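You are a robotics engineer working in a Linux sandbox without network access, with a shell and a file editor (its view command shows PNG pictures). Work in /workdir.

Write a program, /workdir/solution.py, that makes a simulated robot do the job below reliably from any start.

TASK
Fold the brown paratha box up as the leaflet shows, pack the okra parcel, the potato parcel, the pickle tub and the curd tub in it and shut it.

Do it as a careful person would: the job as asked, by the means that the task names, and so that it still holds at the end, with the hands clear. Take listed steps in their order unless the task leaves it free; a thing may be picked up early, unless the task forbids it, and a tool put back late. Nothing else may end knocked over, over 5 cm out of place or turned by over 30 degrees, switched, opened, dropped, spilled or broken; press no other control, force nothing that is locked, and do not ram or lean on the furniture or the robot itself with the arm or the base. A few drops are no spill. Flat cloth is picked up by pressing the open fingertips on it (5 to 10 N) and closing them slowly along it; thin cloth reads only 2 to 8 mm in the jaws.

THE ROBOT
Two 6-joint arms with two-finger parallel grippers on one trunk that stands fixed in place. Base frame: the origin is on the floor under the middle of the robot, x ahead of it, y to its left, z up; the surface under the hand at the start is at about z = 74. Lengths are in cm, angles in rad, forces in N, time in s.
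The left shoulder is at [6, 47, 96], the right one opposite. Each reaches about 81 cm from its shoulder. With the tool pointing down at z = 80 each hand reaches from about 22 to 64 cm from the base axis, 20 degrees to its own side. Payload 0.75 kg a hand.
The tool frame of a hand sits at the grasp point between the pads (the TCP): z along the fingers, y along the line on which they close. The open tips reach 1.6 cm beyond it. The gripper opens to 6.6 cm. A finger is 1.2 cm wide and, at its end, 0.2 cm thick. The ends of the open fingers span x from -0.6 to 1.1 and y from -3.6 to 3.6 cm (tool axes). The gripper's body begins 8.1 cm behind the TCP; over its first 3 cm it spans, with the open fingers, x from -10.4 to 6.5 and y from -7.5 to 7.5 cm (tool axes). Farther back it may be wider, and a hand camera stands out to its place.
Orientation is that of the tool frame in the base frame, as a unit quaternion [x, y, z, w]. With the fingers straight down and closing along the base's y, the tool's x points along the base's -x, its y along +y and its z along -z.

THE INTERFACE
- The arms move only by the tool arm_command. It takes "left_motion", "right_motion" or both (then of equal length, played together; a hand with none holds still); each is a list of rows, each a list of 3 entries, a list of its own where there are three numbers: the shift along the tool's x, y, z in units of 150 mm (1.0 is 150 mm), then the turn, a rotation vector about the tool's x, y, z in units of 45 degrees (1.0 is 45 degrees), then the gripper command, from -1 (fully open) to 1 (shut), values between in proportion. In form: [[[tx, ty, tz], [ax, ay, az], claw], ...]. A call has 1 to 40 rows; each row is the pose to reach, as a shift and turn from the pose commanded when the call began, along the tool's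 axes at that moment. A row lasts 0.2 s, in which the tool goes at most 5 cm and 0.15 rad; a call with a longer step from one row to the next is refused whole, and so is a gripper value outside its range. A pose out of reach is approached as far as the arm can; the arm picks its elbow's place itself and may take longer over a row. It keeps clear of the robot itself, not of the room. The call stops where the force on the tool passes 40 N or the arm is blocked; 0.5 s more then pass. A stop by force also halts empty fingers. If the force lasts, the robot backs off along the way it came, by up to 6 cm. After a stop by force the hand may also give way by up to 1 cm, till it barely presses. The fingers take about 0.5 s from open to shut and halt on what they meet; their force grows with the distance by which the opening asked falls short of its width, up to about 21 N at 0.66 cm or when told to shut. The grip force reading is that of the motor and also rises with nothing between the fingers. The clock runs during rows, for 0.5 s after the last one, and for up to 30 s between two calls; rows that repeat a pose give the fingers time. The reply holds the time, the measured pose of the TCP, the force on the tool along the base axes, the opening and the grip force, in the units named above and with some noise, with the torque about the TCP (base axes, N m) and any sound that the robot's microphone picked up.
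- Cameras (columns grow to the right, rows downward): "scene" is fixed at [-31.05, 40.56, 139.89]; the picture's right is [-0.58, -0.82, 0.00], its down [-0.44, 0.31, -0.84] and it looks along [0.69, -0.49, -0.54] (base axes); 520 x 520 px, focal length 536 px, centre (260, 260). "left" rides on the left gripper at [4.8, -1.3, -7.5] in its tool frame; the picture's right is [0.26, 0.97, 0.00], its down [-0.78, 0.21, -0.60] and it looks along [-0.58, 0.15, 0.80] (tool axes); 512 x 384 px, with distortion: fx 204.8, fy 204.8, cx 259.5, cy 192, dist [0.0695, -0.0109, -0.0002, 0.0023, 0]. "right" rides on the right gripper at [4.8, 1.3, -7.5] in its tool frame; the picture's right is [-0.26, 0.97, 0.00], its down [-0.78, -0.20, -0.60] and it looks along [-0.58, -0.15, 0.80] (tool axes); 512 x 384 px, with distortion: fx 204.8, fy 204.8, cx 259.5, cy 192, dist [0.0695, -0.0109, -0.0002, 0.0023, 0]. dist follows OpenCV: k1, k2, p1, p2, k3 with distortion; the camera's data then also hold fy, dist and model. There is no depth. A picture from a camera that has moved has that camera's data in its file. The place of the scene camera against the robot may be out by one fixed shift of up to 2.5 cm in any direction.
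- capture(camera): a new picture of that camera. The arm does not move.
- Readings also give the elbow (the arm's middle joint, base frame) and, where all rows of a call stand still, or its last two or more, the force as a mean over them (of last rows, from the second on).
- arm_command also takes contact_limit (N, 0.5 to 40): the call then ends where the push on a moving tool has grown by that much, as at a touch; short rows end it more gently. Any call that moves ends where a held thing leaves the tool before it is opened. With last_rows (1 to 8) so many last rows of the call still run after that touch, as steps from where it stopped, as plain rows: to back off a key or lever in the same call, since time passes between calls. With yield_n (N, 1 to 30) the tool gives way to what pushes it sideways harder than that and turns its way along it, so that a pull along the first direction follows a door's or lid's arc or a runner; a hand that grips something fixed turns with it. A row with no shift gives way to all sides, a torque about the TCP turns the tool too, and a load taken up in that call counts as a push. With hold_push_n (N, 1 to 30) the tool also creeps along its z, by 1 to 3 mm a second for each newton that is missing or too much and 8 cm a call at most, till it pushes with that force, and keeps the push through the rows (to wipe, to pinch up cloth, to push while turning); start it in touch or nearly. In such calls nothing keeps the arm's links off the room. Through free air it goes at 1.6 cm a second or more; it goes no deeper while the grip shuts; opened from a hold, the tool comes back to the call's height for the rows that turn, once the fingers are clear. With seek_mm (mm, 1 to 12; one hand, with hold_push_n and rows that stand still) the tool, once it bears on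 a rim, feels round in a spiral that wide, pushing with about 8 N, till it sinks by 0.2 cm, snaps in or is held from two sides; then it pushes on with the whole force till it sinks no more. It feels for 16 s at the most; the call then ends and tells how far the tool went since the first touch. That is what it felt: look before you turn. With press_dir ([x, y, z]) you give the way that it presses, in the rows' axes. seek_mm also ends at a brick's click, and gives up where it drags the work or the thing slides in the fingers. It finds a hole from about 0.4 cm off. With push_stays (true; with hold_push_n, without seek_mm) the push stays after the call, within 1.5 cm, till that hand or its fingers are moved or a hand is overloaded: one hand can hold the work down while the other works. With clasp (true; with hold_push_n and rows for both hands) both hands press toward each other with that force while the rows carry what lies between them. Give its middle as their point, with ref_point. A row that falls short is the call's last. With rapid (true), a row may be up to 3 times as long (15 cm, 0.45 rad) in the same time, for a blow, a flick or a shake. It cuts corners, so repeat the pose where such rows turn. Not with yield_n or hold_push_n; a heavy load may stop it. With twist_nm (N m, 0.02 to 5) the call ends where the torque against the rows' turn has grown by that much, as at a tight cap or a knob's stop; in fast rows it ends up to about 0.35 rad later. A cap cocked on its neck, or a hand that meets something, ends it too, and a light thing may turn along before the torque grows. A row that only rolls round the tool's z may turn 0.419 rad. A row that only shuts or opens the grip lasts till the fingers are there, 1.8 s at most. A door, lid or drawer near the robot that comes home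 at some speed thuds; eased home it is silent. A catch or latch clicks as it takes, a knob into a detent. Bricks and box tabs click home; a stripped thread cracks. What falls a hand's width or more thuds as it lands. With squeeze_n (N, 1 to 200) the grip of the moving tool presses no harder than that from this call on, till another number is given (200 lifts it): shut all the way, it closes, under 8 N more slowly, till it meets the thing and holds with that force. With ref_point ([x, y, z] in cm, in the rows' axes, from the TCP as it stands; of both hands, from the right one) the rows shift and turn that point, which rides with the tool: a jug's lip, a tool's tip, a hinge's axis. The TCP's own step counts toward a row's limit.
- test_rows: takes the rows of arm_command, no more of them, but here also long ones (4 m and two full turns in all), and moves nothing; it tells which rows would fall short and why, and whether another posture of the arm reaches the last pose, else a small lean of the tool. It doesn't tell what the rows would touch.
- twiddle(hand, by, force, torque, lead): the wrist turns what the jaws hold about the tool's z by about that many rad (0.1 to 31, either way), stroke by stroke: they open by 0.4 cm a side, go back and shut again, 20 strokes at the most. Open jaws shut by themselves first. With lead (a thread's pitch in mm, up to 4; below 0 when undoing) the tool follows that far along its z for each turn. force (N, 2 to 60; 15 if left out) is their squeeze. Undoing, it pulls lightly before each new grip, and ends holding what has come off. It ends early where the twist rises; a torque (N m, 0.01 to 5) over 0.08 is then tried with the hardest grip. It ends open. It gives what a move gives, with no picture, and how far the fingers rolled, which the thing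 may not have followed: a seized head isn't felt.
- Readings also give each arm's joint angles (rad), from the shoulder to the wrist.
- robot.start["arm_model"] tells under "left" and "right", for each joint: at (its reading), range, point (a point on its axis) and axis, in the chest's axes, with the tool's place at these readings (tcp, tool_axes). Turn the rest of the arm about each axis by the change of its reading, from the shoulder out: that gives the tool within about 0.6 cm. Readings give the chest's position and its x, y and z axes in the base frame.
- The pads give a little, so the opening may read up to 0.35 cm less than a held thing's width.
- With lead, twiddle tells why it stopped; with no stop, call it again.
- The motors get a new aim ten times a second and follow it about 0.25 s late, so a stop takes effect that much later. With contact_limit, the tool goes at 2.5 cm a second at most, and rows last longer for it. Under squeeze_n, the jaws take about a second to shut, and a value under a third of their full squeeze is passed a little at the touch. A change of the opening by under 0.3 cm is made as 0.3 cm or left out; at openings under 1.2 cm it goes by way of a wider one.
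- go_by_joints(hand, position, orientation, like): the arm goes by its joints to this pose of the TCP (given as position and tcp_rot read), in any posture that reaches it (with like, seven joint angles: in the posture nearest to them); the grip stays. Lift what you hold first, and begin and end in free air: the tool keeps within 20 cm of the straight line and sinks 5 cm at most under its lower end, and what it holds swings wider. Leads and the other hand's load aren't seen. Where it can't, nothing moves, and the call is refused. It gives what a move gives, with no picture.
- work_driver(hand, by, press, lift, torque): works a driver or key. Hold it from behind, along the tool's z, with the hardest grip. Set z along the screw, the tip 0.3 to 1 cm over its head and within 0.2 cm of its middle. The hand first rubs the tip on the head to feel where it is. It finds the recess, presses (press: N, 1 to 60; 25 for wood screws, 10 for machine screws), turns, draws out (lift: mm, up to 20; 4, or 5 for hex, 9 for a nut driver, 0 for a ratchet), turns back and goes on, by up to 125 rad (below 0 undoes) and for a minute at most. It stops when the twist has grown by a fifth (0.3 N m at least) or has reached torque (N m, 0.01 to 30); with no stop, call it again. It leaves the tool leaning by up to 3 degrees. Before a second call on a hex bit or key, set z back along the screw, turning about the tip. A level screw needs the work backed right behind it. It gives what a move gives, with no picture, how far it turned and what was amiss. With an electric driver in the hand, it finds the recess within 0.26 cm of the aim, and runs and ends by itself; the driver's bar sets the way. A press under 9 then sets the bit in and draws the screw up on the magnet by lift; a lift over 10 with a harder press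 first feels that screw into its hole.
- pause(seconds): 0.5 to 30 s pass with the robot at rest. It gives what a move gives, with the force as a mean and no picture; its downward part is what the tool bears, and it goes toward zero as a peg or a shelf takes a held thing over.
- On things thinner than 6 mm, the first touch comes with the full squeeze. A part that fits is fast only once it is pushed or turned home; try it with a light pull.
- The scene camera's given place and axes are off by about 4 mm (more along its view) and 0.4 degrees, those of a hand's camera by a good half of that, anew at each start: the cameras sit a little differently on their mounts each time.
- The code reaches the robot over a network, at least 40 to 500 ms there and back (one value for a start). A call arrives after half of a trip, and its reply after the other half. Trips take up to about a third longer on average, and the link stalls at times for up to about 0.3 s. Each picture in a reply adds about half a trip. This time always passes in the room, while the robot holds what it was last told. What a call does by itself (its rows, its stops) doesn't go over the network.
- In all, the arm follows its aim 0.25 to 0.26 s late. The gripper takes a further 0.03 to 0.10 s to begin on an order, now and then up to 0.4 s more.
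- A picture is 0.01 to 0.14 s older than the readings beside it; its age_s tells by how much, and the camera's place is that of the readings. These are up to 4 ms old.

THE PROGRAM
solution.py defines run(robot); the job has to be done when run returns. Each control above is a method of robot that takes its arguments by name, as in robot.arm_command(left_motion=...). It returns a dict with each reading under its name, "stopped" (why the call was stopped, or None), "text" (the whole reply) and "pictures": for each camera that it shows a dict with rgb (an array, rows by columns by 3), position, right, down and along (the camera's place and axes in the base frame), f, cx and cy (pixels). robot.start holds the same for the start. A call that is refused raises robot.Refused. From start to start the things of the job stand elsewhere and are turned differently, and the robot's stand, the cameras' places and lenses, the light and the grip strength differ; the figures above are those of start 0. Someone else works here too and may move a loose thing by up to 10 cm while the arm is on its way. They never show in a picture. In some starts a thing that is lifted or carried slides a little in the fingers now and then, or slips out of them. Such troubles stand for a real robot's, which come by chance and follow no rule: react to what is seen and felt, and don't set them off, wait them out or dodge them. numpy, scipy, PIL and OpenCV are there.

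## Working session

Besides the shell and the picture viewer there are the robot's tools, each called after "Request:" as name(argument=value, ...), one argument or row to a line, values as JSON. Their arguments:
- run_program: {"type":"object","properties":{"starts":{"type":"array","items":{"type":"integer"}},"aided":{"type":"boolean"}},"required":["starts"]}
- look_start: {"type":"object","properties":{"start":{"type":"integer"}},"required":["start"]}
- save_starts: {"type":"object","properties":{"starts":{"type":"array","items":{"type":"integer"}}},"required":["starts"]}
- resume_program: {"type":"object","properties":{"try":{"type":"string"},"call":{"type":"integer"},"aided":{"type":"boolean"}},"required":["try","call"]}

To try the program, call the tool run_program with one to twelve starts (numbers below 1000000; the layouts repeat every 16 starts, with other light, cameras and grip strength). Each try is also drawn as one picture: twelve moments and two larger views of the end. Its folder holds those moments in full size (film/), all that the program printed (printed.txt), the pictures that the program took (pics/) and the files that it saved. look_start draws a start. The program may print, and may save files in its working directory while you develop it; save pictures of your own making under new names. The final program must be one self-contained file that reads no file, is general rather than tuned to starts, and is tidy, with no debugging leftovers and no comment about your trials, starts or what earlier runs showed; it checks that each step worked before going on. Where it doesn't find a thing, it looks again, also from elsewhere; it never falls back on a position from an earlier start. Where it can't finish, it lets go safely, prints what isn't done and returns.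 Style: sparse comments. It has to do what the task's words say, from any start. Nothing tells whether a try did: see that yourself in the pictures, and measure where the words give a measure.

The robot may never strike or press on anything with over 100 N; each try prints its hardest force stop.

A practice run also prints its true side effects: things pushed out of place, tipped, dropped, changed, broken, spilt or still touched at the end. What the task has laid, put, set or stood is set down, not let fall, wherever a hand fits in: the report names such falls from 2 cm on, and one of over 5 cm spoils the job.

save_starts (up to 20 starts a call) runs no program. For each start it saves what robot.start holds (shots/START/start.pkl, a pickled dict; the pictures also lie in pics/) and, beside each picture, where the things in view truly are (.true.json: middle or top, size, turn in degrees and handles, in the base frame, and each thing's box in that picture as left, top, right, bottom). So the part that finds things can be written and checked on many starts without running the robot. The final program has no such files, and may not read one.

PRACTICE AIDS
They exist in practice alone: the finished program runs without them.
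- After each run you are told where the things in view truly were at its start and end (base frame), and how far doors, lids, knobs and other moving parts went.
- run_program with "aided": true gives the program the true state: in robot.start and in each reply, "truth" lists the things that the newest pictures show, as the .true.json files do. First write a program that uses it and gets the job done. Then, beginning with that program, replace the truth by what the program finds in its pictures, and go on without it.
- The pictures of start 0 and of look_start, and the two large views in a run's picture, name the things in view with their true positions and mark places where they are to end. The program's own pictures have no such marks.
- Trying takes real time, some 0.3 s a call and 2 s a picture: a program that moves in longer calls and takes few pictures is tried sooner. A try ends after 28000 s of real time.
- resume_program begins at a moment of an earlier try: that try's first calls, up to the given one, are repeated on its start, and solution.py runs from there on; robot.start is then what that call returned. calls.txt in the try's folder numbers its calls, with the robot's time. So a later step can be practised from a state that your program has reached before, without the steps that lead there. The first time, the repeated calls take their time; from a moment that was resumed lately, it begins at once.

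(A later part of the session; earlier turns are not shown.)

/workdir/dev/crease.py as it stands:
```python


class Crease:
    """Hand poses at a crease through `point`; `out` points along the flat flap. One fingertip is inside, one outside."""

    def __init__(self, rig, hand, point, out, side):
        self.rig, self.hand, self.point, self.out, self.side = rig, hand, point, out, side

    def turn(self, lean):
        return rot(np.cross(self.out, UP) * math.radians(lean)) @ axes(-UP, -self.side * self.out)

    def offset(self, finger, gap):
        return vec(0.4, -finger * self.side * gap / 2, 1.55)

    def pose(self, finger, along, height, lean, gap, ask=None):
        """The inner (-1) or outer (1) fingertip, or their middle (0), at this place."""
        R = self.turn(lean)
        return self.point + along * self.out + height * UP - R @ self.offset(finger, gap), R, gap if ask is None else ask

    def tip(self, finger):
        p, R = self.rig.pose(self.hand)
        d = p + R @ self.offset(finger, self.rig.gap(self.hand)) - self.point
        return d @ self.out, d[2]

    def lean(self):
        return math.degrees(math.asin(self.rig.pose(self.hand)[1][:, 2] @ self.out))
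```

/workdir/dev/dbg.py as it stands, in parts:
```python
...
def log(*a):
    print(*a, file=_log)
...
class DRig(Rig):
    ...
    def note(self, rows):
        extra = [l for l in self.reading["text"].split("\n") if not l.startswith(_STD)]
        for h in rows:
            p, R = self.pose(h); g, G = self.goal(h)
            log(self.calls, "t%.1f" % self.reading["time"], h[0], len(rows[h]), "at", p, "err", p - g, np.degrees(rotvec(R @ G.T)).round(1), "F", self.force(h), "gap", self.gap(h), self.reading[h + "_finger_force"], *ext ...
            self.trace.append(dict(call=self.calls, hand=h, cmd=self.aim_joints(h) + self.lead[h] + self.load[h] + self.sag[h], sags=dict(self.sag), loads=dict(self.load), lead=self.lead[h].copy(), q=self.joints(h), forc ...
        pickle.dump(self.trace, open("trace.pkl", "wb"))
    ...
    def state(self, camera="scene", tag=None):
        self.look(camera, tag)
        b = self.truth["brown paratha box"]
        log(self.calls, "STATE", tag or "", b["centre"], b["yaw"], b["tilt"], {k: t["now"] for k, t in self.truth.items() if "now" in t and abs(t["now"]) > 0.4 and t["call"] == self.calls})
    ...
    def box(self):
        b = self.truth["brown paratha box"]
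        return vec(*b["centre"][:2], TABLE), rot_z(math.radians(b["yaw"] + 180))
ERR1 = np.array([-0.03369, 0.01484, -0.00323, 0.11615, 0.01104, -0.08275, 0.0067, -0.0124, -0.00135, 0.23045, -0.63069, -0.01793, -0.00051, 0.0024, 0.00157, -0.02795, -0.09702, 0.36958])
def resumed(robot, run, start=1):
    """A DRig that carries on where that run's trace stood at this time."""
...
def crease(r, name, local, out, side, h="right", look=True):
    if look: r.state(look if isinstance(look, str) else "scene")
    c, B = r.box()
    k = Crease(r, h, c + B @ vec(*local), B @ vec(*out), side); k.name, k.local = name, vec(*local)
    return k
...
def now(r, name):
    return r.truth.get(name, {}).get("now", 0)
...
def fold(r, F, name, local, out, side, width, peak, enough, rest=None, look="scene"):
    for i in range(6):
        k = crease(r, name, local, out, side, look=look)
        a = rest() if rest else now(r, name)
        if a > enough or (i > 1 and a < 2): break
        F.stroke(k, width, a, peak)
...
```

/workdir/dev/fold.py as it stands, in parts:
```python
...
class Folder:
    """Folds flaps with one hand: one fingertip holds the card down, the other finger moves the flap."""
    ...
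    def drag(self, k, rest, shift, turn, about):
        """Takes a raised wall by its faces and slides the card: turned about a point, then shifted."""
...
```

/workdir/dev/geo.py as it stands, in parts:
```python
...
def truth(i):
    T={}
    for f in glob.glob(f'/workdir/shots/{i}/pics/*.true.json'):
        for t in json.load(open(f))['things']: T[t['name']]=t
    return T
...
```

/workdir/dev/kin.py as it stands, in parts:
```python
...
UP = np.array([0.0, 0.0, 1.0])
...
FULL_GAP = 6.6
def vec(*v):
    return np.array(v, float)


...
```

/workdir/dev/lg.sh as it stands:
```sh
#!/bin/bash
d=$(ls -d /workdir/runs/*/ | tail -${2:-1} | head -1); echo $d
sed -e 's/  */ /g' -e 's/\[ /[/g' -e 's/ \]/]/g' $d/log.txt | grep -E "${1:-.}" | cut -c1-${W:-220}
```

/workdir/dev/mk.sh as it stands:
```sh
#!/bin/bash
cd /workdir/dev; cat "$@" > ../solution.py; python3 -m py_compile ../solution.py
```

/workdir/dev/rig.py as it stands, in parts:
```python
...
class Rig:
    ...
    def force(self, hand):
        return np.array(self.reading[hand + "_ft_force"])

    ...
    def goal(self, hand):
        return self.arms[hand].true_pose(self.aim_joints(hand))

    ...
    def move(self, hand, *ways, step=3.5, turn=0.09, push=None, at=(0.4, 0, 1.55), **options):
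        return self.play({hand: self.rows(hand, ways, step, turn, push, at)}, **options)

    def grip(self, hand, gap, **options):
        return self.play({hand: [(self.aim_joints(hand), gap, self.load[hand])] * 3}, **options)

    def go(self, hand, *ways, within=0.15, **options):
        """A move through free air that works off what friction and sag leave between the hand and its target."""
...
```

Request:
resume_program(
  try="037_start1",
  call=305,
  aided=true,
)

```text
start 1: the program ran to its end; ended at 514 s after 50 calls; force stops 0; side effects: none; picture: runs/038_start1/film.png
truly, at the start (base frame, cm): brown paratha box middle [32.5, -30.1, 74.1], turned -174.0 degrees; okra parcel middle [46.1, 9.1, 75.6], turned 133.0 degrees; brown paratha box inside top [32.5, -30.2, 74.2], turned -174.0 degrees; potato parcel middle [41.4, 14.1, 75.6], turned 135.0 degrees; pickle tub middle [37.4, 0.5, 75.8], turned 134.0 degrees; curd tub middle [32.4, 5.7, 75.8], turned 134.0 degrees; brown paratha box left side middle [44.7, -28.9, 74.1], turned to 0.0 degrees (shut 90.0, open 0.0); brown paratha box front wall middle [31.2, -17.6, 74.1], turned to -0.0 degrees (shut 90.0, open 0.0); brown paratha box left front ear middle [43.3, -16.3, 74.1], turned to -0.0 degrees (shut 90.0, open 0.0); brown paratha box wall top middle [30.9, -14.8, 74.1], turned to -0.0 degrees (shut 90.0, open 0.0); brown paratha box inner wall middle [30.6, -12.0, 74.1], turned to -0.0 degrees (shut 90.0, open 0.0); brown paratha box back wall middle [33.8, -42.6, 74.1], turned to -0.0 degrees (shut 90.0, open 0.0); brown paratha box right side middle [20.4, -31.4, 74.1], turned to 0.0 degrees (shut 90.0, open 0.0); brown paratha box left back ear middle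 [45.9, -41.3, 74.1], turned to 0.0 degrees (shut 90.0, open 0.0); order tray middle [40.3, 8.3, 74.6], turned 134.0 degrees; leaflet middle [65.2, -33.4, 87.3], turned -88.0 degrees
truly, at the end (base frame, cm): brown paratha box middle [38.2, -35.9, 74.1], turned -179.0 degrees; okra parcel middle [46.1, 9.2, 75.6], turned 133.0 degrees; brown paratha box inside top [38.2, -36.0, 74.2], turned -179.0 degrees; potato parcel middle [41.5, 14.2, 75.6], turned 135.0 degrees; pickle tub middle [37.4, 0.6, 75.8], turned 134.0 degrees; curd tub middle [32.4, 5.8, 75.8], turned 134.0 degrees; brown paratha box inner wall middle [38.0, -23.3, 80.5], turned to 71.4 degrees (shut 90.0, open 0.0); brown paratha box wall top middle [38.0, -22.2, 78.1], turned to -0.1 degrees (shut 90.0, open 0.0); brown paratha box front wall middle [38.0, -24.1, 76.0], turned to 46.9 degrees (shut 90.0, open 0.0); brown paratha box right front ear middle [30.6, -25.6, 77.3], turned to 75.5 degrees (shut 90.0, open 0.0); brown paratha box left front ear middle [45.6, -25.3, 77.3], turned to 74.3 degrees (shut 90.0, open 0.0); brown paratha box right side middle [28.0, -36.1, 76.6], turned to 76.5 degrees (shut 90.0, open 0.0); brown paratha box left side middle [48.5, -35.7, 76.6], turned to 75.0 degrees (shut 90.0, open 0.0); brown paratha box right back ear middle [30.8, -46.3, 77.2], turned to 78.1 degrees (shut 90.0, open 0.0); brown paratha box left back ear middle [46.0, -46.2, 77.3], turned to 75.4 degrees (shut 90.0, open 0.0); brown paratha box back wall middle [38.4, -48.5, 74.1], turned to -0.0 degrees (shut 90.0, open 0.0)
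truly, parts that move: brown paratha box left side turns from 90 (shut) to 0 (open) degrees: 0 at the start, 0 to 82.7 on the way, 75 at the end; brown paratha box front wall turns from 90 (shut) to 0 (open) degrees: -0 at the start, -4.7 to 93.3 on the way, 46.9 at the end; brown paratha box left front ear turns from 90 (shut) to 0 (open) degrees: -0 at the start, -0 to 108.9 on the way, 74.3 at the end; brown paratha box wall top turns from 90 (shut) to 0 (open) degrees: -0 at the start, -0.6 to 12.6 on the way, -0.1 at the end; brown paratha box inner wall turns from 90 (shut) to 0 (open) degrees: -0 at the start, -0 to 155.4 on the way, 71.4 at the end; brown paratha box back wall turns from 90 (shut) to 0 (open) degrees: -0 at the start, -0.3 to 0.1 on the way, -0 at the end; brown paratha box right side turns from 90 (shut) to 0 (open) degrees: 0 at the start, 0 to 82.4 on the way, 76.5 at the end; brown paratha box left back ear turns from 90 (shut) to 0 (open) degrees: 0 at the start, 0 to 76.1 on the way, 75.4 at the end
```

```bash
cd /workdir; W=190 dev/lg.sh '^T|stroke|STATE|stopped|reach' | sed -E "s/'//g; s/(left|right) (front |back )?/\1\2/g"
```

```text
/workdir/runs/038_start1/
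299 STATE [38.0, -33.7, 74.1] -179.0 0 {inner wall: 85.7, rightfront ear: 75.1, front wall: 1.0, leftfront ear: 68.8, rightside: 82.1, leftside: 81.6, rightback ear: 78.4,
T 305 [-0.56 0.93] [5.9 0.7] L-2 g 6.46 0.1 flap 0.5 [1.8 0.8 1.] M-13 off 0.1 -179.0 
T 306 [-0.62 0.22] [5.81 -0.01] L-2 g 6.43 0.1 flap 0.5 [-1. -1.1 11.9] M26 off 0.1 -179.0 
T 307 [-0.6 0.23] [5.8 -0.02] L-2 g 6.4 0.0 flap 0.5 [-1.7 -2.5 20.2] M74 off 0.1 -179.0 
T 308 [-0.63 0.17] [5.8 -0.01] L-2 g 6.43 0.1 flap 0.5 [1.3 0.5 20.1] M-12 off 0.1 -179.0 
T 309 [-0.62 0.16] [5.8 -0.01] L-2 g 6.43 0.1 flap 0.5 [1.8 2. 21.1] M-56 off 0.1 -179.0 
T 310 [-0.63 0.17] [5.8 -0.01] L-2 g 6.43 0.0 flap 0.5 [4.1 2.6 17.] M-50 off 0.1 -179.0 
T 311 [-0.62 0.17] [5.83 0.03] L-1 g 6.46 0.1 flap 0.5 [3. 2.8 16.2] M-63 off 0.1 -179.0 
T 312 [-0.62 0.14] [5.72 0.04] L-1 g 6.34 6.6 flap 0.7 [4. 2.4 17.5] M-64 off 0.1 -179.0 
stroke 1.0 inside 0.7 to 55.0
T 313 [-0.67 0.17] [5.54 1.24] L10 g 6.3 8.0 flap 12.6 [3.7 5.9 26.] M-83 off 0.1 -179.0 
T 314 [-0.71 0.19] [5.08 2.43] L21 g 6.21 7.5 flap 25.3 [-0.3 1. 25.2] M-76 off 0.1 -179.0 
T 315 [-0.49 0.24] [4.57 3.51] L33 g 6.02 8.4 flap 37.8 [-0.8 1.2 26.5] M-28 off 0.2 -179.0 
T 316 [-0.45 0.24] [3.78 4.29] L44 g 5.86 7.9 flap 49.0 [-3.5 -1.1 27.7] M-44 off 0.2 -179.0 
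T 317 [-0.47 0.27] [3.27 4.68] L50 g 5.79 8.9 flap 55.3 [-2.1 0.1 28.3] M-28 off 0.2 -179.0 
320 STATE [38.1, -34.1, 74.1] -179.0 0 {inner wall: 86.7, rightfront ear: 75.3, front wall: 23.4, leftfront ear: 69.0, rightside: 77.8, leftside: 75.4, rightback ear: 78.3
T 323 [-1.36 0.54] [5.14 0.52] L-0 g 6.5 0.0 flap 23.5 [2.7 3.2 -3.3] M-2 off -0.2 -180.0 
T 324 [-1.32 0.18] [5.18 0.19] L0 g 6.5 0.0 flap 21.8 [0.2 2.1 5.1] M-20 off -0.1 -180.0 
T 325 [-1.32 0.17] [5.18 0.19] L0 g 6.5 0.0 flap 21.8 [-0.8 1.3 13.7] M-36 off -0.1 -180.0 
stroke 23.4 inside 1.2 to 71.4
T 326 [-1.35 0.18] [4.84 1.34] L11 g 6.3 8.8 flap 35.0 [5.3 6.3 20.6] M-50 off -0.1 -180.0 
T 327 [-1.4 0.2] [4.33 2.32] L20 g 6.11 9.6 flap 47.6 [1.1 1.9 23.5] M-47 off -0.1 -180.0 
T 328 [-0.59 0.27] [3.99 3.02] L31 g 5.34 5.2 flap 56.3 [1.8 6.4 17.6] M-6 off 0.2 -179.0 
T 329 [-0.55 0.26] [3.34 3.63] L41 g 5.15 8.0 flap 66.9 [-1.4 3.5 24.5] M-15 off 0.2 -179.0 
332 STATE [38.2, -34.9, 74.1] -179.0 0 {inner wall: 86.4, rightfront ear: 75.3, front wall: 30.5, leftfront ear: 69.0, rightside: 75.7, leftside: 72.4, rightback ear: 78.2
T 337 [-1.76 0.63] [4.77 0.65] L0 g 6.53 0.0 flap 30.6 [3.5 2.4 -2.5] M-10 off -0.3 -179.0 
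T 338 [-1.79 0.17] [4.74 0.2] L0 g 6.53 0.3 flap 30.1 [0.4 0.6 5.6] M-26 off -0.2 -179.0 
T 339 [-1.8 0.16] [4.73 0.18] L0 g 6.53 0.1 flap 30.1 [1. 2.3 18.7] M-68 off -0.2 -179.0 
stroke 30.5 inside 1.6 to 81.5
T 340 [-1.8 0.17] [3.7 1.05] L9 g 5.57 0.0 flap 53.3 [5.1 4. 18.1] M-52 off -0.2 -179.0 
T 341 [-1.84 0.19] [3.22 1.9] L19 g 5.34 0.0 flap 65.3 [3.3 4.4 20.2] M-45 off -0.2 -179.0 
T 342 [-1.87 0.23] [2.49 2.53] L28 g 4.93 0.0 flap 78.1 [1.9 2.5 17.4] M-34 off -0.2 -179.0 
T 343 [-1.9 0.23] [1.95 3.15] L37 g 4.83 0.0 flap 86.9 [-3.4 1.3 29.4] M-40 off -0.2 -179.0 
T 344 [-1.89 0.22] [1.54 3.06] L40 g 4.45 0.0 flap 93.3 [-1.6 0.9 27.2] M-32 off -0.2 -179.0 
347 STATE [38.2, -35.9, 74.1] -179.0 0 {inner wall: 71.4, rightfront ear: 75.5, front wall: 46.9, leftfront ear: 74.3, rightside: 76.5, leftside: 75.0, rightback ear: 78.1
348 STATE [38.2, -35.9, 74.1] -179.0 0 {inner wall: 71.4, rightfront ear: 75.5, front wall: 46.9, leftfront ear: 74.3, rightside: 76.5, leftside: 75.0, rightback ear: 78.1
```

```bash
cd /workdir
cat >> dev/fold.py <<'EOF'

    def roll(self, k, wall, inner):
        """Takes the leaning front wall and the edge of its inner wall between the fingers and rolls both home."""
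        rig, hand = self.rig, self.hand

        def pose(angle, lean, depth, gap, ask=None, clear=0.0, back=0.0):
            a, l = math.radians(angle), math.radians(lean)
            corner = 5.7 * vec(math.cos(a), math.sin(a)) + 0.1 * vec(math.sin(a), 1 - math.cos(a))
            tip = corner + depth * vec(math.sin(l), -math.cos(l)) + clear * vec(math.cos(l), math.sin(l))
            return k.pose(1, tip[0] - back, tip[1], lean, gap, ask)

        first = -52
        rig.go(hand, k.pose(0, 5, 12, -25, FULL_GAP), pose(wall, first, -3, FULL_GAP, clear=0.8), pose(wall, first, 1.3, FULL_GAP, clear=0.8), squeeze_n=200)
        k.note()
        rig.move(hand, pose(wall, first, 1.3, 5.2, 4.6, clear=0.2), step=0.4, squeeze_n=12)
        rig.grip(hand, 4.5)
        k.note()
        for lean in np.linspace(first, 10, 7)[1:]:
            angle = wall + (82 - wall) * (lean - first) / (10 - first)
            rig.move(hand, pose(angle, lean, 1.3, rig.gap(hand), 4.5), turn=0.06)
            k.note()
        for s in np.linspace(0, 1, 6)[1:]:
            gap = 5.1 * math.cos(math.asin(3.5 * s / 5.1))
            rig.move(hand, pose(82 + 8 * s, 10 - 10 * s, 1.3 + 3.5 * s, gap, gap - 0.6, back=s), step=0.4)
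            k.note()
        for gap in (3.0, 2.2, 1.4, 0.7):
            rig.move(hand, pose(90, 0, 4.8, gap, gap - 0.7, back=1), step=0.2, squeeze_n=200)
            k.note()
        rig.grip(hand, 0)
        k.note()
EOF
python3 - <<'EOF'
s=open('/workdir/dev/dbg.py').read()
s+='''
def front_note(k):
    r = k.rig; b = r.truth["brown paratha box"]; c, B = r.box()
    off = (k.point - (c + B @ k.local)) @ k.out
    extra = [l for l in r.reading["text"].split("\\n") if not l.startswith(_STD)]
    log("T", r.calls, vec(*k.tip(-1)) + (off, 0), vec(*k.tip(1)) + (off, 0), "L%.0f" % k.lean(), "g", r.gap(k.hand), r.reading[k.hand + "_finger_force"], "a,t,b", [round(now(r, n)) for n in ("front wall", "wall top", "inner wall")], "ears", [round(now(r, n)) for n in ("left front ear", "right front ear", "left side", "right side")], r.force(k.hand).round().astype(int), "off %.1f" % off, b["yaw"], b["tilt"] or "", *extra)
'''
open('/workdir/dev/dbg.py','w').write(s)
EOF
tail -1 runs/038_start1/calls.txt
cat > dev/e20.py <<'EOF'
def run(robot):
    r = resumed(robot, "038_start1"); h = "right"
    r.arms[h].error = ERR1
    F = Folder(r, h)
    Crease.note = front_note
    k = crease(r, "front wall", (0, 9.95, 0), (0, 1, 0), -1, look="right")
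    F.roll(k, now(r, "front wall"), now(r, "inner wall"))
    r.state("right")
    r.grip(h, 3.0); k.note()
    p, R = r.goal(h)
    r.move(h, (p + 9 * UP, R)); k.note()
    r.state("right")
    r.state("scene")
EOF
cd dev; ./mk.sh kin.py rig.py crease.py fold.py dbg.py e20.py
```

```text
355 513.9 s capture
```

Request:
resume_program(
  try="038_start1",
  call=355,
  aided=true,
)

```text
start 1: the program ran to its end; ended at 547 s after 26 calls; force stops 0; side effects: order box front is still touched; order box roll is still touched; order box inner is still touched; picture: runs/039_start1/film.png
truly, at the start (base frame, cm): brown paratha box middle [32.5, -30.1, 74.1], turned -174.0 degrees; okra parcel middle [46.1, 9.1, 75.6], turned 133.0 degrees; brown paratha box inside top [32.5, -30.2, 74.2], turned -174.0 degrees; potato parcel middle [41.4, 14.1, 75.6], turned 135.0 degrees; pickle tub middle [37.4, 0.5, 75.8], turned 134.0 degrees; curd tub middle [32.4, 5.7, 75.8], turned 134.0 degrees; brown paratha box left side middle [44.7, -28.9, 74.1], turned to 0.0 degrees (shut 90.0, open 0.0); brown paratha box front wall middle [31.2, -17.6, 74.1], turned to -0.0 degrees (shut 90.0, open 0.0); brown paratha box left front ear middle [43.3, -16.3, 74.1], turned to -0.0 degrees (shut 90.0, open 0.0); brown paratha box wall top middle [30.9, -14.8, 74.1], turned to -0.0 degrees (shut 90.0, open 0.0); brown paratha box inner wall middle [30.6, -12.0, 74.1], turned to -0.0 degrees (shut 90.0, open 0.0); brown paratha box back wall middle [33.8, -42.6, 74.1], turned to -0.0 degrees (shut 90.0, open 0.0); brown paratha box right side middle [20.4, -31.4, 74.1], turned to 0.0 degrees (shut 90.0, open 0.0); brown paratha box left back ear middle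 [45.9, -41.3, 74.1], turned to 0.0 degrees (shut 90.0, open 0.0); order tray middle [40.3, 8.3, 74.6], turned 134.0 degrees; leaflet middle [65.2, -33.4, 87.3], turned -88.0 degrees
truly, at the end (base frame, cm): brown paratha box middle [37.6, -35.2, 80.1], turned -179.0 degrees; okra parcel middle [46.1, 9.2, 75.6], turned 133.0 degrees; brown paratha box inside top [37.6, -35.3, 80.2], turned -179.0 degrees; potato parcel middle [41.5, 14.2, 75.6], turned 135.0 degrees; pickle tub middle [37.4, 0.6, 75.8], turned 134.0 degrees; curd tub middle [32.4, 5.8, 75.8], turned 134.0 degrees; brown paratha box inner wall middle [37.4, -27.2, 87.8], turned to 108.1 degrees (shut 90.0, open 0.0); brown paratha box front wall middle [37.3, -25.1, 85.0], turned to 68.3 degrees (shut 90.0, open 0.0); brown paratha box wall top middle [37.4, -24.7, 87.8], turned to -2.6 degrees (shut 90.0, open 0.0); brown paratha box right front ear middle [30.5, -26.4, 85.3], turned to 86.7 degrees (shut 90.0, open 0.0); brown paratha box left side middle [47.4, -35.5, 82.6], turned to 84.8 degrees (shut 90.0, open 0.0); brown paratha box right side middle [27.8, -36.0, 82.8], turned to 84.8 degrees (shut 90.0, open 0.0); brown paratha box left back ear middle [45.0, -45.8, 80.4], turned to 75.3 degrees (shut 90.0, open 0.0); brown paratha box right back ear middle [30.7, -46.0, 80.6], turned to 78.0 degrees (shut 90.0, open 0.0); brown paratha box back wall middle [37.8, -47.4, 77.4], turned to 3.3 degrees (shut 90.0, open 0.0); leaflet middle [65.2, -33.4, 87.3], turned -88.0 degrees
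truly, parts that move: brown paratha box left side turns from 90 (shut) to 0 (open) degrees: 0 at the start, 0 to 87.3 on the way, 84.8 at the end; brown paratha box front wall turns from 90 (shut) to 0 (open) degrees: -0 at the start, -0 to 93.3 on the way, 68.3 at the end; brown paratha box left front ear turns from 90 (shut) to 0 (open) degrees: -0 at the start, -0 to 128.8 on the way, 88.7 at the end; brown paratha box wall top turns from 90 (shut) to 0 (open) degrees: -0 at the start, -3 to 0.9 on the way, -2.6 at the end; brown paratha box inner wall turns from 90 (shut) to 0 (open) degrees: -0 at the start, -0 to 108.8 on the way, 108.1 at the end; brown paratha box back wall turns from 90 (shut) to 0 (open) degrees: -0 at the start, -3.6 to 3.3 on the way, 3.3 at the end; brown paratha box right side turns from 90 (shut) to 0 (open) degrees: 0 at the start, 0 to 88.6 on the way, 84.8 at the end; brown paratha box left back ear turns from 90 (shut) to 0 (open) degrees: 0 at the start, 0 to 75.7 on the way, 75.3 at the end
```

```bash
cd /workdir; W=190 dev/lg.sh '^T|stroke|STATE|stopped|reach' | sed -E "s/'//g; s/(left|right) (front |back )?/\1\2/g"
```

```text
/workdir/runs/039_start1/
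347 STATE [38.2, -35.9, 74.1] -179.0 0 {inner wall: 71.4, front wall: 46.9, rightfront ear: 75.5, leftfront ear: 74.3, rightside: 76.5, leftside: 75.0, rightback ear: 78.1
T 349 [-0.5 7.87] [3.48 2.78] L-52 g 6.46 0.1 a,t,b [47, 0, 71] ears [74, 76, 75, 76] [5 5 -3] off 0.0 -179.0 
T 351 [0.73 7.24] [3.74 3.42] L-52 g 4.86 9.9 a,t,b [35, -2, 84] ears [69, 75, 75, 76] [2 2 0] off 0.6 -179.0 2
T 352 [-0. 6.78] [3.62 3.58] L-41 g 4.83 10.3 a,t,b [40, -2, 90] ears [70, 75, 74, 76] [5 5 1] off 0.8 -179.0 2
T 353 [-0.72 6.35] [3.39 3.87] L-31 g 4.8 9.5 a,t,b [44, -1, 96] ears [71, 75, 73, 76] [4 4 0] off 0.9 -179.0 2
T 354 [-1.32 5.76] [3.17 4.07] L-21 g 4.8 9.9 a,t,b [50, -1, 99] ears [76, 76, 72, 76] [4 3 0] off 1.0 -179.0 2
T 355 [-2.22 5.16] [2.5 4.29] L-10 g 4.8 9.9 a,t,b [61, -1, 99] ears [93, 88, 72, 75] [3 3 0] off 0.7 -179.0 1
T 356 [-3.06 4.44] [1.74 4.44] L-0 g 4.8 9.6 a,t,b [73, -1, 98] ears [111, 105, 75, 77] [4 3 0] off 0.2 -179.0 
T 357 [-3.84 3.82] [0.88 4.69] L11 g 4.8 9.3 a,t,b [83, -1, 98] ears [129, 122, 81, 82] [4 2 0] off -0.4 -179.0 
T 358 [-3.85 3.64] [0.87 4.36] L9 g 4.77 10.0 a,t,b [83, -1, 99] ears [129, 118, 82, 83] [-5 -2 9] off -0.2 -179.0 
T 359 [-3.74 3.32] [0.9 3.88] L7 g 4.67 9.8 a,t,b [82, 0, 99] ears [126, 116, 82, 83] [-5 0 8] off -0.2 -179.0 
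T 360 [-4.08 2.73] [0.54 3.11] L5 g 4.64 9.5 a,t,b [85, 1, 100] ears [124, 112, 86, 86] [-6 -2 7] off -0.2 -179.0 
T 361 [-4.14 2.41] [0.39 2.64] L3 g 4.54 9.8 a,t,b [85, 0, 102] ears [125, 113, 87, 86] [-2 0 9] off -0.2 -179.0 
T 362 [-4.02 1.83] [0.4 1.89] L1 g 4.42 10.3 a,t,b [84, 1, 103] ears [89, 107, 85, 87] [-2 0 6] off 0.1 -179.0 
T 363 [-3.85 1.82] [0.47 1.86] L0 g 4.32 32.1 a,t,b [83, -3, 108] ears [89, 105, 84, 87] [-4 -2 11] off 0.2 -179.0 
T 364 [-3.75 1.82] [0.57 1.84] L0 g 4.32 31.8 a,t,b [83, -3, 108] ears [89, 105, 85, 87] [-5 -5 11] off 0.2 -179.0 1
T 365 [-3.7 1.81] [0.62 1.82] L0 g 4.32 31.6 a,t,b [83, -2, 108] ears [89, 105, 85, 88] [-5 -5 10] off -0.0 -179.0 2
T 366 [-3.6 1.77] [0.72 1.79] L0 g 4.32 32.3 a,t,b [83, -1, 109] ears [89, 105, 85, 88] [-4 -5 10] off -0.1 -180.0 3
T 367 [-3.61 1.79] [0.71 1.8] L0 g 4.32 31.3 a,t,b [82, -1, 109] ears [89, 105, 86, 89] [-4 -4 8] off -0.2 -180.0 3
368 STATE [38.2, -35.7, 74.6] -180.0 3 {inner wall: 108.8, front wall: 82.4, rightfront ear: 104.6, rightside: 88.6, leftside: 85.5, rightback ear: 78.0, leftback ear: 75.
T 369 [-3.57 1.79] [0.75 1.8] L0 g 4.32 32.1 a,t,b [82, 0, 109] ears [89, 104, 86, 89] [-2 -4 8] off -0.2 -180.0 3
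T 370 [-4.03 10.18] [0.29 10.18] L0 g 4.32 32.2 a,t,b [68, -3, 108] ears [89, 87, 85, 85] [0 0 -4] off -0.7 -179.0 13
371 STATE [37.5, -35.2, 80.1] -179.0 13 {inner wall: 108.1, front wall: 68.3, rightfront ear: 86.7, rightside: 84.8, leftside: 84.8, rightback ear: 78.0, leftback ear: 75.
372 STATE [37.6, -35.2, 80.1] -179.0 13 {inner wall: 108.1, front wall: 68.3, rightfront ear: 86.7, rightside: 84.8, leftside: 84.8, rightback ear: 78.0, leftback ear: 75.
```

```bash
cd /workdir
python3 - <<'EOF'
s=open('/workdir/dev/fold.py').read()
a=s.index("        first = -52")
s=s[:a]+'''        first = -52
        rig.go(hand, k.pose(0, 5, 12, -25, FULL_GAP), pose(wall, first, -3, FULL_GAP, clear=0.8), pose(wall, first, 1.0, FULL_GAP, clear=0.8), squeeze_n=200)
        k.note()
        rig.move(hand, pose(wall, first, 1.0, 5.2, 4.6, clear=0.0), step=0.4, squeeze_n=14)
        rig.grip(hand, 4.3)
        k.note()
        for lean in np.linspace(first, 5, 6)[1:]:
            angle = wall + (86 - wall) * (lean - first) / (5 - first)
            rig.move(hand, pose(angle, lean, 1.0, rig.gap(hand), 4.2), turn=0.06)
            k.note()
        for s in np.linspace(0, 1, 7)[1:]:
            gap = 5.1 * math.cos(math.asin(3.8 * s / 5.1)) - 0.3
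            rig.move(hand, pose(86 + 4 * s, 5 - 5 * s, 1.0 + 3.8 * s, gap, gap - 0.6, back=s), step=0.4, push=-8 * UP)
            k.note()
        if rig.gap(hand) > 4:
            return False
        for gap in (2.4, 1.6, 0.7):
            rig.move(hand, pose(90, 0, 4.8, gap, gap - 0.7, back=1), step=0.2, squeeze_n=200, push=-4 * UP)
            k.note()
        rig.grip(hand, 0)
        k.note()
'''
open('/workdir/dev/fold.py','w').write(s)
EOF
cat > dev/e20.py <<'EOF'
def run(robot):
    r = resumed(robot, "038_start1"); h = "right"
    r.arms[h].error = ERR1
    F = Folder(r, h)
    Crease.note = front_note
    k = crease(r, "right side", (-9.6, 0, 0), (-1, 0, 0), -1); c, B = r.box()
    r.move(h, (r.goal(h)[0] + 4 * UP, r.goal(h)[1]), k.pose(0, 0.6, 11, 0, 5))
    F.drag(k, 76, vec(0, 0, 0), 0, c)
    k = crease(r, "left side", (9.6, 0, 0), (1, 0, 0), 1); c, B = r.box()
    F.drag(k, 76, vec(0, 0, 0), 0, c)
    r.move(h, (r.goal(h)[0] + 5 * UP, r.goal(h)[1]))
    k = crease(r, "front wall", (0, 9.95, 0), (0, 1, 0), -1, look="scene")
    F.roll(k, now(r, "front wall"), now(r, "inner wall"))
    r.state("right")
    r.grip(h, min(6.6, r.gap(h) + 2.5)); k.note()
    p, R = r.goal(h)
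    r.move(h, (p + 9 * UP, R)); k.note()
    r.state("right")
    r.state("scene")
EOF
cd dev; ./mk.sh kin.py rig.py crease.py fold.py dbg.py e20.py
```

```text
(no output)
```

Request:
resume_program(
  try="038_start1",
  call=355,
  aided=true,
)

```text
start 1: the program ran to its end; ended at 579 s after 50 calls; force stops 0; side effects: none; picture: runs/040_start1/film.png
truly, at the start (base frame, cm): brown paratha box middle [32.5, -30.1, 74.1], turned -174.0 degrees; okra parcel middle [46.1, 9.1, 75.6], turned 133.0 degrees; brown paratha box inside top [32.5, -30.2, 74.2], turned -174.0 degrees; potato parcel middle [41.4, 14.1, 75.6], turned 135.0 degrees; pickle tub middle [37.4, 0.5, 75.8], turned 134.0 degrees; curd tub middle [32.4, 5.7, 75.8], turned 134.0 degrees; brown paratha box left side middle [44.7, -28.9, 74.1], turned to 0.0 degrees (shut 90.0, open 0.0); brown paratha box front wall middle [31.2, -17.6, 74.1], turned to -0.0 degrees (shut 90.0, open 0.0); brown paratha box left front ear middle [43.3, -16.3, 74.1], turned to -0.0 degrees (shut 90.0, open 0.0); brown paratha box wall top middle [30.9, -14.8, 74.1], turned to -0.0 degrees (shut 90.0, open 0.0); brown paratha box inner wall middle [30.6, -12.0, 74.1], turned to -0.0 degrees (shut 90.0, open 0.0); brown paratha box back wall middle [33.8, -42.6, 74.1], turned to -0.0 degrees (shut 90.0, open 0.0); brown paratha box right side middle [20.4, -31.4, 74.1], turned to 0.0 degrees (shut 90.0, open 0.0); brown paratha box left back ear middle [45.9, -41.3, 74.1], turned to 0.0 degrees (shut 90.0, open 0.0); order tray middle [40.3, 8.3, 74.6], turned 134.0 degrees; leaflet middle [65.2, -33.4, 87.3], turned -88.0 degrees
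truly, at the end (base frame, cm): brown paratha box middle [37.8, -39.5, 74.1], turned 178.0 degrees; okra parcel middle [46.1, 9.2, 75.6], turned 133.0 degrees; brown paratha box inside top [37.8, -39.6, 74.2], turned 178.0 degrees; potato parcel middle [41.5, 14.2, 75.6], turned 135.0 degrees; pickle tub middle [37.4, 0.6, 75.8], turned 134.0 degrees; curd tub middle [32.4, 5.8, 75.8], turned 134.0 degrees; brown paratha box inner wall middle [38.3, -26.7, 80.6], turned to 69.1 degrees (shut 90.0, open 0.0); brown paratha box wall top middle [38.3, -25.8, 78.1], turned to -0.9 degrees (shut 90.0, open 0.0); brown paratha box front wall middle [38.2, -27.8, 76.0], turned to 46.9 degrees (shut 90.0, open 0.0); brown paratha box left front ear middle [45.8, -29.2, 77.4], turned to 73.4 degrees (shut 90.0, open 0.0); brown paratha box right front ear middle [30.7, -28.8, 77.3], turned to 75.4 degrees (shut 90.0, open 0.0); brown paratha box left side middle [48.1, -39.9, 76.6], turned to 74.0 degrees (shut 90.0, open 0.0); brown paratha box right side middle [27.6, -39.1, 76.6], turned to 75.5 degrees (shut 90.0, open 0.0); brown paratha box right back ear middle [29.9, -49.5, 77.3], turned to 77.8 degrees (shut 90.0, open 0.0); brown paratha box left back ear middle [45.2, -50.2, 77.3], turned to 75.2 degrees (shut 90.0, open 0.0); leaflet middle [65.2, -33.4, 87.3], turned -88.0 degrees
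truly, parts that move: brown paratha box left side turns from 90 (shut) to 0 (open) degrees: 0 at the start, 0 to 89.6 on the way, 74 at the end; brown paratha box front wall turns from 90 (shut) to 0 (open) degrees: -0 at the start, -0 to 71.6 on the way, 46.9 at the end; brown paratha box left front ear turns from 90 (shut) to 0 (open) degrees: -0 at the start, -0 to 96 on the way, 73.4 at the end; brown paratha box wall top turns from 90 (shut) to 0 (open) degrees: -0 at the start, -3.2 to 1.5 on the way, -0.9 at the end; brown paratha box inner wall turns from 90 (shut) to 0 (open) degrees: -0 at the start, -0 to 98.8 on the way, 69.1 at the end; brown paratha box back wall turns from 90 (shut) to 0 (open) degrees: -0 at the start, -0.6 to 1.4 on the way, -0 at the end; brown paratha box right side turns from 90 (shut) to 0 (open) degrees: 0 at the start, 0 to 89.4 on the way, 75.5 at the end; brown paratha box left back ear turns from 90 (shut) to 0 (open) degrees: 0 at the start, 0 to 75.4 on the way, 75.2 at the end
```

```bash
cd /workdir; W=190 dev/lg.sh '^T|stroke|STATE|stopped|reach' | sed -E "s/'//g; s/(left|right) (front |back )?/\1\2/g"
```

```text
/workdir/runs/040_start1/
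347 STATE [38.2, -35.9, 74.1] -179.0 0 {inner wall: 71.4, front wall: 46.9, rightfront ear: 75.5, leftfront ear: 74.3, rightside: 76.5, leftside: 75.0, rightback ear: 78.1
361 STATE [38.5, -35.9, 74.1] -179.0 0 {inner wall: 71.4, front wall: 43.6, rightfront ear: 79.7, leftfront ear: 72.5, rightside: 82.4, leftside: 75.0, rightback ear: 78.1
372 STATE [38.4, -36.4, 74.1] -179.0 0 {inner wall: 71.4, front wall: 38.1, rightfront ear: 77.1, leftfront ear: 77.0, rightside: 82.0, leftside: 81.9, leftback ear: 75.4}
T 374 [0.28 7.28] [4.25 2.18] L-52 g 6.46 0.0 a,t,b [38, 0, 71] ears [77, 77, 82, 82] [4 7 -2] off 0.0 -179.0 
T 376 [0.93 6.59] [3.77 2.93] L-52 g 4.64 11.7 a,t,b [36, -2, 75] ears [75, 76, 81, 82] [2 3 0] off 0.1 -179.0 
T 377 [0.04 6.33] [3.54 3.34] L-41 g 4.61 12.6 a,t,b [43, -1, 79] ears [76, 77, 79, 80] [3 5 -3] off 0.2 -178.0 1
T 378 [-0.85 6.13] [3.18 3.89] L-29 g 4.61 13.4 a,t,b [49, 0, 84] ears [78, 79, 78, 79] [4 5 -2] off 0.4 -178.0 1
T 379 [-1.27 5.71] [3.12 4.31] L-18 g 4.61 12.9 a,t,b [52, 0, 91] ears [79, 79, 78, 79] [3 4 -2] off 1.0 -178.0 2
T 380 [-1.59 5.03] [2.99 4.51] L-6 g 4.61 12.6 a,t,b [55, 1, 99] ears [79, 80, 77, 78] [5 4 -3] off 1.5 -178.0 2
T 381 [-2.45 4.38] [2.14 4.81] L5 g 4.61 12.2 a,t,b [68, 1, 98] ears [96, 94, 77, 78] [4 2 -2] off 1.5 -178.0 1
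T 382 [-2.04 3.7] [2.4 4.05] L4 g 4.45 12.6 a,t,b [65, 1, 99] ears [93, 91, 78, 78] [0 2 7] off 2.0 -179.0 
383 t565.2 r 2 at [38.04 -28.62 78.46] err [-0.62 0.07 -0.48] [-0.3 0.2 0.3] F [0.9 0.5 2.2] gap 3.94 0.7 stopped in row 2 (righthand): the held thing leftthe tool; the commanded pose is n
T 383 [-0.35 2.81] [3.58 3.02] L3 g 3.94 0.7 a,t,b [51, 2, 88] ears [79, 79, 78, 79] [1 0 2] off 3.7 -179.0 stopped in row 2 (righthand): the held thing leftthe tool; the commanded pose is
T 384 [-0.09 2.1] [3.85 2.2] L2 g 3.94 0.0 a,t,b [46, 1, 87] ears [76, 77, 78, 79] [-3 -2 2] off 4.5 -179.0 
T 385 [0.33 1.47] [3.98 1.54] L1 g 3.65 0.1 a,t,b [45, 1, 87] ears [76, 77, 78, 79] [-2 -2 2] off 4.8 -179.0 
T 386 [0.76 0.95] [3.83 0.98] L0 g 3.07 1.0 a,t,b [45, 1, 87] ears [76, 77, 78, 79] [-2 -1 2] off 4.9 -179.0 
T 387 [0.64 0.99] [3.26 0.98] L-0 g 2.62 7.1 a,t,b [51, 1, 82] ears [77, 78, 77, 77] [-10 -5 21] off 4.6 -179.0 
T 388 [0.49 1.09] [2.38 1.07] L-0 g 1.89 10.3 a,t,b [61, 0, 64] ears [80, 81, 75, 76] [-9 -8 17] off 4.2 -179.0 
T 389 [0.32 1.11] [1.47 1.1] L-0 g 1.15 11.8 a,t,b [72, -3, 47] ears [84, 84, 74, 76] [-5 -8 14] off 3.4 180.0 
T 390 [0.27 1.15] [1.36 1.14] L-1 g 1.09 20.6 a,t,b [72, -3, 46] ears [84, 84, 74, 76] [-5 -7 12] off 2.9 178.0 
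T 391 [0.31 1.15] [1.4 1.14] L-1 g 1.09 20.3 a,t,b [72, -3, 46] ears [84, 84, 74, 76] [-5 -7 11] off 2.9 177.0 
392 STATE [38.0, -39.3, 74.1] 177.0 0 {inner wall: 46.4, wall top: -3.2, front wall: 71.6, rightfront ear: 84.2, rightside: 75.7, leftside: 74.2, rightback ear: 77.8, left
T 393 [-0.17 0.8] [3.41 0.74] L-1 g 3.58 0.3 a,t,b [49, -1, 69] ears [84, 76, 74, 76] [-2 -1 2] off 2.9 178.0 
T 394 [0.14 9.78] [3.72 9.74] L-1 g 3.58 0.0 a,t,b [47, -1, 69] ears [84, 75, 74, 76] [0 0 -2] off 3.1 178.0 
395 STATE [37.8, -39.5, 74.1] 178.0 0 {inner wall: 69.1, front wall: 46.9, rightfront ear: 75.4, leftfront ear: 73.4, rightside: 75.5, leftside: 74.0, rightback ear: 77.8,
396 STATE [37.8, -39.5, 74.1] 178.0 0 {inner wall: 69.1, front wall: 46.9, rightfront ear: 75.4, leftfront ear: 73.4, rightside: 75.5, leftside: 74.0, rightback ear: 77.8,
```

```bash
cd /workdir
cat dev/bundle.py; cat dev/cal3.py; cat dev/cal2.py | head -60; ls runs/00[3-6]_start1 | head -40
```

```text
from geo import *
from scipy.ndimage import map_coordinates, gaussian_filter, gaussian_filter1d
P0=dict(sx=14.8,ey=15.6,ecx=13.7,ecy=13.8,ex=9.75,eh=9.7,iy=20.6,ix=9.1,ty=20.85,t0=3.6,t1=7.1,ly=-15.3,lx=9.3,fx=13.7,fy0=-20.6,fy1=-32.2,fy2=-34.1,lf=-34.4,gx0=9.0,gx1=7.7,gy=-38.9,sy=9.6,s0=3.55,s1=7.15,wy=15.38,bey=-15.6,a1x=10.6,a1y=-16.0,a2x=12.1,a2y=-17.7,slit=9.65,bslit=9.65)
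def edges(p):
    g=type('G',(),p)
    E=[]
    for s in (1,-1):
        def add(k,*pts):
            pts=[(s*x,y) for x,y in pts]
            for a,b in zip(pts,pts[1:]): E.append((k,a,b) if s>0 else (k,b,a))
        # counter-clockwise: card on the left
        add('cut',(0,g.gy),(g.gx1,g.gy),(g.gx0,g.lf))
        add('cut',(g.lx,g.fy2),(g.fx,g.fy1),(g.fx,g.fy0))
        add('cut',(g.a2x,g.a2y),(g.a1x,g.a1y))
        add('cut',(11.5,g.bey),(g.ecx,g.bey),(g.sx,-g.ecy),(g.sx,0),(g.sx,g.ecy),(g.ecx,g.ey),(g.ex,g.ey))
        add('cut',(g.ix,15.9),(g.ix,g.iy),(g.t1+.2,g.iy))
        add('cut',(g.t1-.2,g.ty),(g.t0+.2,g.ty))
        add('cut',(g.t0-.2,g.iy),(0,g.iy))
        add('crease',(9.6,-9),(9.6,0),(9.6,9))
        add('crease',(0,-9.95),(9,-9.95))
        add('crease',(0,9.95),(3,9.95))
        add('crease',(0,g.wy),(9,g.wy))
        add('crease',(0,g.ly),(9,g.ly))
        add('crease',(0,g.lf),(8.5,g.lf))
        add('crease',(g.lx,-17),(g.lx,-33))
        add('crease',(10.3,g.eh),(14.5,g.eh))
        add('crease',(10.3,-g.eh),(14.5,-g.eh))
        add('slit',(g.s0+.3,g.sy),(g.s1-.3,g.sy))
        add('slit',(g.slit,10.3),(g.slit,15))
        add('slit',(g.bslit,-10.3),(g.bslit,-15))
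    return E
N=[max(2,int(np.hypot(a[0]-b[0],a[1]-b[1])/0.5)) for k,a,b in edges(P0)]
def samples(p):
    P=[];T=[];K=[]
    for (k,a,b),n in zip(edges(p),N):
        a=np.array(a);b=np.array(b)
        t=(np.arange(n)+.5)/n*0.9+0.05
        P.append(a+t[:,None]*(b-a)); T+=[(b-a)/np.linalg.norm(b-a)]*n; K+=[k]*n
    P=np.vstack(P);T=np.array(T)
    return np.c_[P,0*P[:,0]+0.1],np.c_[T,0*T[:,0]],np.array(K)
def measure(pic,R,p,par,w):
    P,T,K=samples(par)
    uv=proj(pic,P,R,p); out=np.cross(T,[0,0,1])
    t=proj(pic,P+0.05*T,R,p)-uv; t/=np.linalg.norm(t,axis=1)[:,None]+1e-9
    n=np.c_[t[:,1],-t[:,0]]; n*=np.sign(np.sum(n*(proj(pic,P+0.05*out,R,p)-uv),1))[:,None]
    im=pic['rgb'].astype(float); h,wd=im.shape[:2]
    s=np.arange(-w-4,w+4.01,.25)
    prof=0
    for o in (-1,0,1):
        q=uv[:,None]+s[None,:,None]*n[:,None]+o*t[:,None]
        prof=prof+np.stack([map_coordinates(im[...,c],[q[...,1],q[...,0]],order=1,mode='nearest') for c in range(3)],-1)/3
    red=prof[...,0]-prof[...,2]; lum=prof.mean(-1)
    card=(red>0.3*prof[...,0])&(prof[...,0]>60)
    sc=-gaussian_filter1d(prof[...,0],3,axis=1,order=1)*4
    sc2=gaussian_filter1d(lum,6,axis=1,order=2)*16*10
    S=np.where((K=='cut')[:,None],sc*(np.roll(card,12,1)&~np.roll(card,-12,1)&(np.roll(lum,-12,1)>42)),sc2*(np.roll(card,15,1)&np.roll(card,-15,1)))
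    S[:,:16]=0;S[:,-16:]=0
    j=S.argmax(1); ok=(S.max(1)>5)&(uv[:,0]>5)&(uv[:,0]<wd-5)&(uv[:,1]>5)&(uv[:,1]<h-5)
    return uv+s[j][:,None]*n,n,ok
def fit(pic,R,p,par,ws=(25,25,18,12,8,5,3,2)):
    P,T,K=samples(par)
    for w in ws:
        q,n,ok=measure(pic,R,p,par,w)
        if w>10: ok&=K=='cut'
        def res(x): return np.r_[np.sum((proj(pic,P[ok],rv(x[:3])@R,p+x[3:])-q[ok])*n[ok],1),x[:3]*3*w,x[3:]*.05*w]
        r=least_squares(res,np.zeros(6),loss='cauchy',f_scale=max(.5,w/4))
        R=rv(r.x[:3])@R;p=p+r.x[3:]
    return R,p,np.median(np.abs(r.fun)),ok.sum()
if __name__=='__main__':
    c,B=boxpose(truth(1)); V=[]
    for a in ['a0','a3','a4','a5','a6','a7','a8']:
        d=pickle.load(open(f'../runs/003_start1/{a}.pkl','rb')); pic=d['pic']
        R0,p0=camRp(pic); R,p,m,n=fit(pic,B.T@R0,B.T@(p0-c),P0)
        Rw,pw=B@R,B@p+c; E=Rw@R0.T
        tcp=p0+R0@np.array([0,-.5,8.98])
        print(a,'rot',np.degrees(logr(E)),'cam',pw-p0,'tcp',pw+E@(tcp-p0)-tcp,'%.2f'%m,n)
        V.append([pic,R,p])
    for i in (2,3,4,6,8,13,15):
        pic=pickle.load(open(f'../shots/{i}/start.pkl','rb'))['pictures']['scene']; c,B=boxpose(truth(i))
        R0,p0=camRp(pic); R,p,m,n=fit(pic,B.T@R0,B.T@(p0-c),P0)
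        print(i,'rot',np.degrees(logr(B@R@R0.T)),'cam',B@p+c-p0,'%.2f'%m,n)
        if m<.6: V.append([pic,R,p])
    par=dict(P0); keys=list(par)
    for it in range(3):
        M=[measure(pic,R,p,par,2.5) for pic,R,p in V]
        def res(x):
            P,T,K=samples({k:par[k]+x[i] for i,k in enumerate(keys)}); o=[x[:len(keys)]*2]
            for j,((pic,R,p),(q,n,ok)) in enumerate(zip(V,M)):
                y=x[len(keys)+6*j:][:6]
                o.append(np.sum((proj(pic,P[ok],rv(y[:3])@R,p+y[3:])-q[ok])*n[ok],1))
            return np.concatenate(o)
        r=least_squares(res,np.zeros(len(keys)+6*len(V)),loss='cauchy',f_scale=.5,max_nfev=15)
        par={k:par[k]+r.x[i] for i,k in enumerate(keys)}
        for j,v in enumerate(V):
            y=r.x[len(keys)+6*j:][:6]; v[1]=rv(y[:3])@v[1]; v[2]=v[2]+y[3:]
        print(np.median(np.abs(r.fun)),{k:round(float(v),2) for k,v in par.items()})
    ims=[]
    for j in (4,3):
        pic,R,p=V[j]; yr=(-42,-8) if j==3 else (-10,24)
        im=rect(pic,np.zeros(3),np.eye(3),R,p,s=22,xr=(-16,16),yr=yr)
        for q in samples(par)[0]: cv2.circle(im,(int((yr[1]-q[1])*22+.5),int((16-q[0])*22+.5)),0,(255,0,0),1)
        ims.append(im)
    cv2.imwrite('../v/m.png',np.hstack(ims))
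from geo import *
exec(open('cal2.py').read().split('for d in D')[0])
D=[d for i,d in enumerate(pickle.load(open('cal2.pkl','rb'))) if i!=25]
def grav(q):
    p,R,A,P=fk(q)
    ms=[(0.8,(P[1]+P[2])/2,1),(0.7,(P[2]+P[4])/2,2),(0.9,p-R[:,2]*12,5)]
    return np.array([sum(w*np.dot(A[i],np.cross(c-P[i],[0,0,-.0981])) for w,c,k in ms if k>=i) for i in range(6)])
for d in D: d['g']=grav(d['q'][idx]); d['fk']=fk(d['q'][idx])
def model(x,d,use):
    x=x*use
    q=d['q'][idx]; p0,R0=d['fk'][:2]
    p,R,_,_=fk(q+x[:6]+x[18:24]*d['g']+x[24:30]*np.tanh(d['g']/0.05))
    p=p+R@x[12:15]; R=R@rv(x[15:18])
    c=np.array([32.5,-30.1,74]); W=rv(x[9:12]); p=c+W@(p-c)+x[6:9]; R=W@R
    return np.r_[p-p0-d['dt'],15*logr(R@R0.T@d['E'].T)]
for name,ii in [('q',range(6)),('q+yaw+shift',[*range(9),11]),('+tool',[*range(9),11,*range(12,18)]),('+world',range(18)),('q+y+s+tool+grav',[*range(9),11,*range(12,24)]),('all',range(30))]:
    use=np.zeros(30); use[list(ii)]=1
    r=least_squares(lambda x:np.r_[np.concatenate([model(x,d,use) for d in D]),x*0.05],np.zeros(30))
    e=r.fun[:-30].reshape(-1,6); x=r.x
    print(name,'rms pos',e[:,:3].std(0),'rot deg',np.degrees(e[:,3:].std(0)/15),'max',np.abs(e[:,:3]).max().round(2))
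    print('   dq',np.degrees(x[:6]),'shift',x[6:9],'W',np.degrees(x[9:12]),'tool',x[12:15],np.degrees(x[15:18]),'grav',np.degrees(x[18:24]),'bl',np.degrees(x[24:]))
from geo import *
D=pickle.load(open('cal1.pkl','rb'))
m=D[0]['model']['right']; idx=[0,1,3,4,5,6]
at=np.array(m['at'])[idx]; pt=np.array(m['point'])[idx]+[0,0,96]; ax=np.array(m['axis'])[idx]; ax/=np.linalg.norm(ax,axis=1)[:,None]
T0=np.array(m['tool_axes']).T; tcp0=np.array(m['tcp'])+[0,0,96]
def fk(q):
    R=np.eye(3);p=np.zeros(3);A=[];P=[]
    for i in range(6):
        A.append(R@ax[i]);P.append(R@pt[i]+p)
        S=rv(ax[i]*(q[i]-at[i])); p=p+R@(pt[i]-S@pt[i]); R=R@S
    return R@tcp0+p,R@T0,np.array(A),np.array(P)
for d in D:
    q=d['q'][idx]; p,R,A,P=fk(q)
    def res(x):
        p2,R2,_,_=fk(q+x); return np.r_[p2-p-d['dt'],20*logr(R2@R.T@d['E'].T)]
    x=least_squares(res,np.zeros(6)).x
    d['dq']=x
    g=lambda i,c: np.dot(A[i],np.cross(c-P[i],[0,0,-1]))
    com=p-R[:,2]*11
    print(q,'fkerr',p-d['tcp'],'dq',np.degrees(x),'g',np.array([g(1,p),g(2,p),g(3,com),g(4,com)]))
pickle.dump(D,open('cal2.pkl','wb'))
runs/003_start1:
a0.pkl
a1.pkl
a2.pkl
a3.pkl
a4.pkl
a5.pkl
a6.pkl
a7.pkl
a8.pkl
calls.txt
film
film.png
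pics
printed.txt
solution.py

runs/004_start1:
c00.pkl
c01.pkl
c02.pkl
c03.pkl
c04.pkl
c05.pkl
c06.pkl
c07.pkl
c08.pkl
c09.pkl
c10.pkl
c11.pkl
c12.pkl
c13.pkl
c14.pkl
c15.pkl
c16.pkl
c17.pkl
c18.pkl
c19.pkl
c20.pkl
c21.pkl
```

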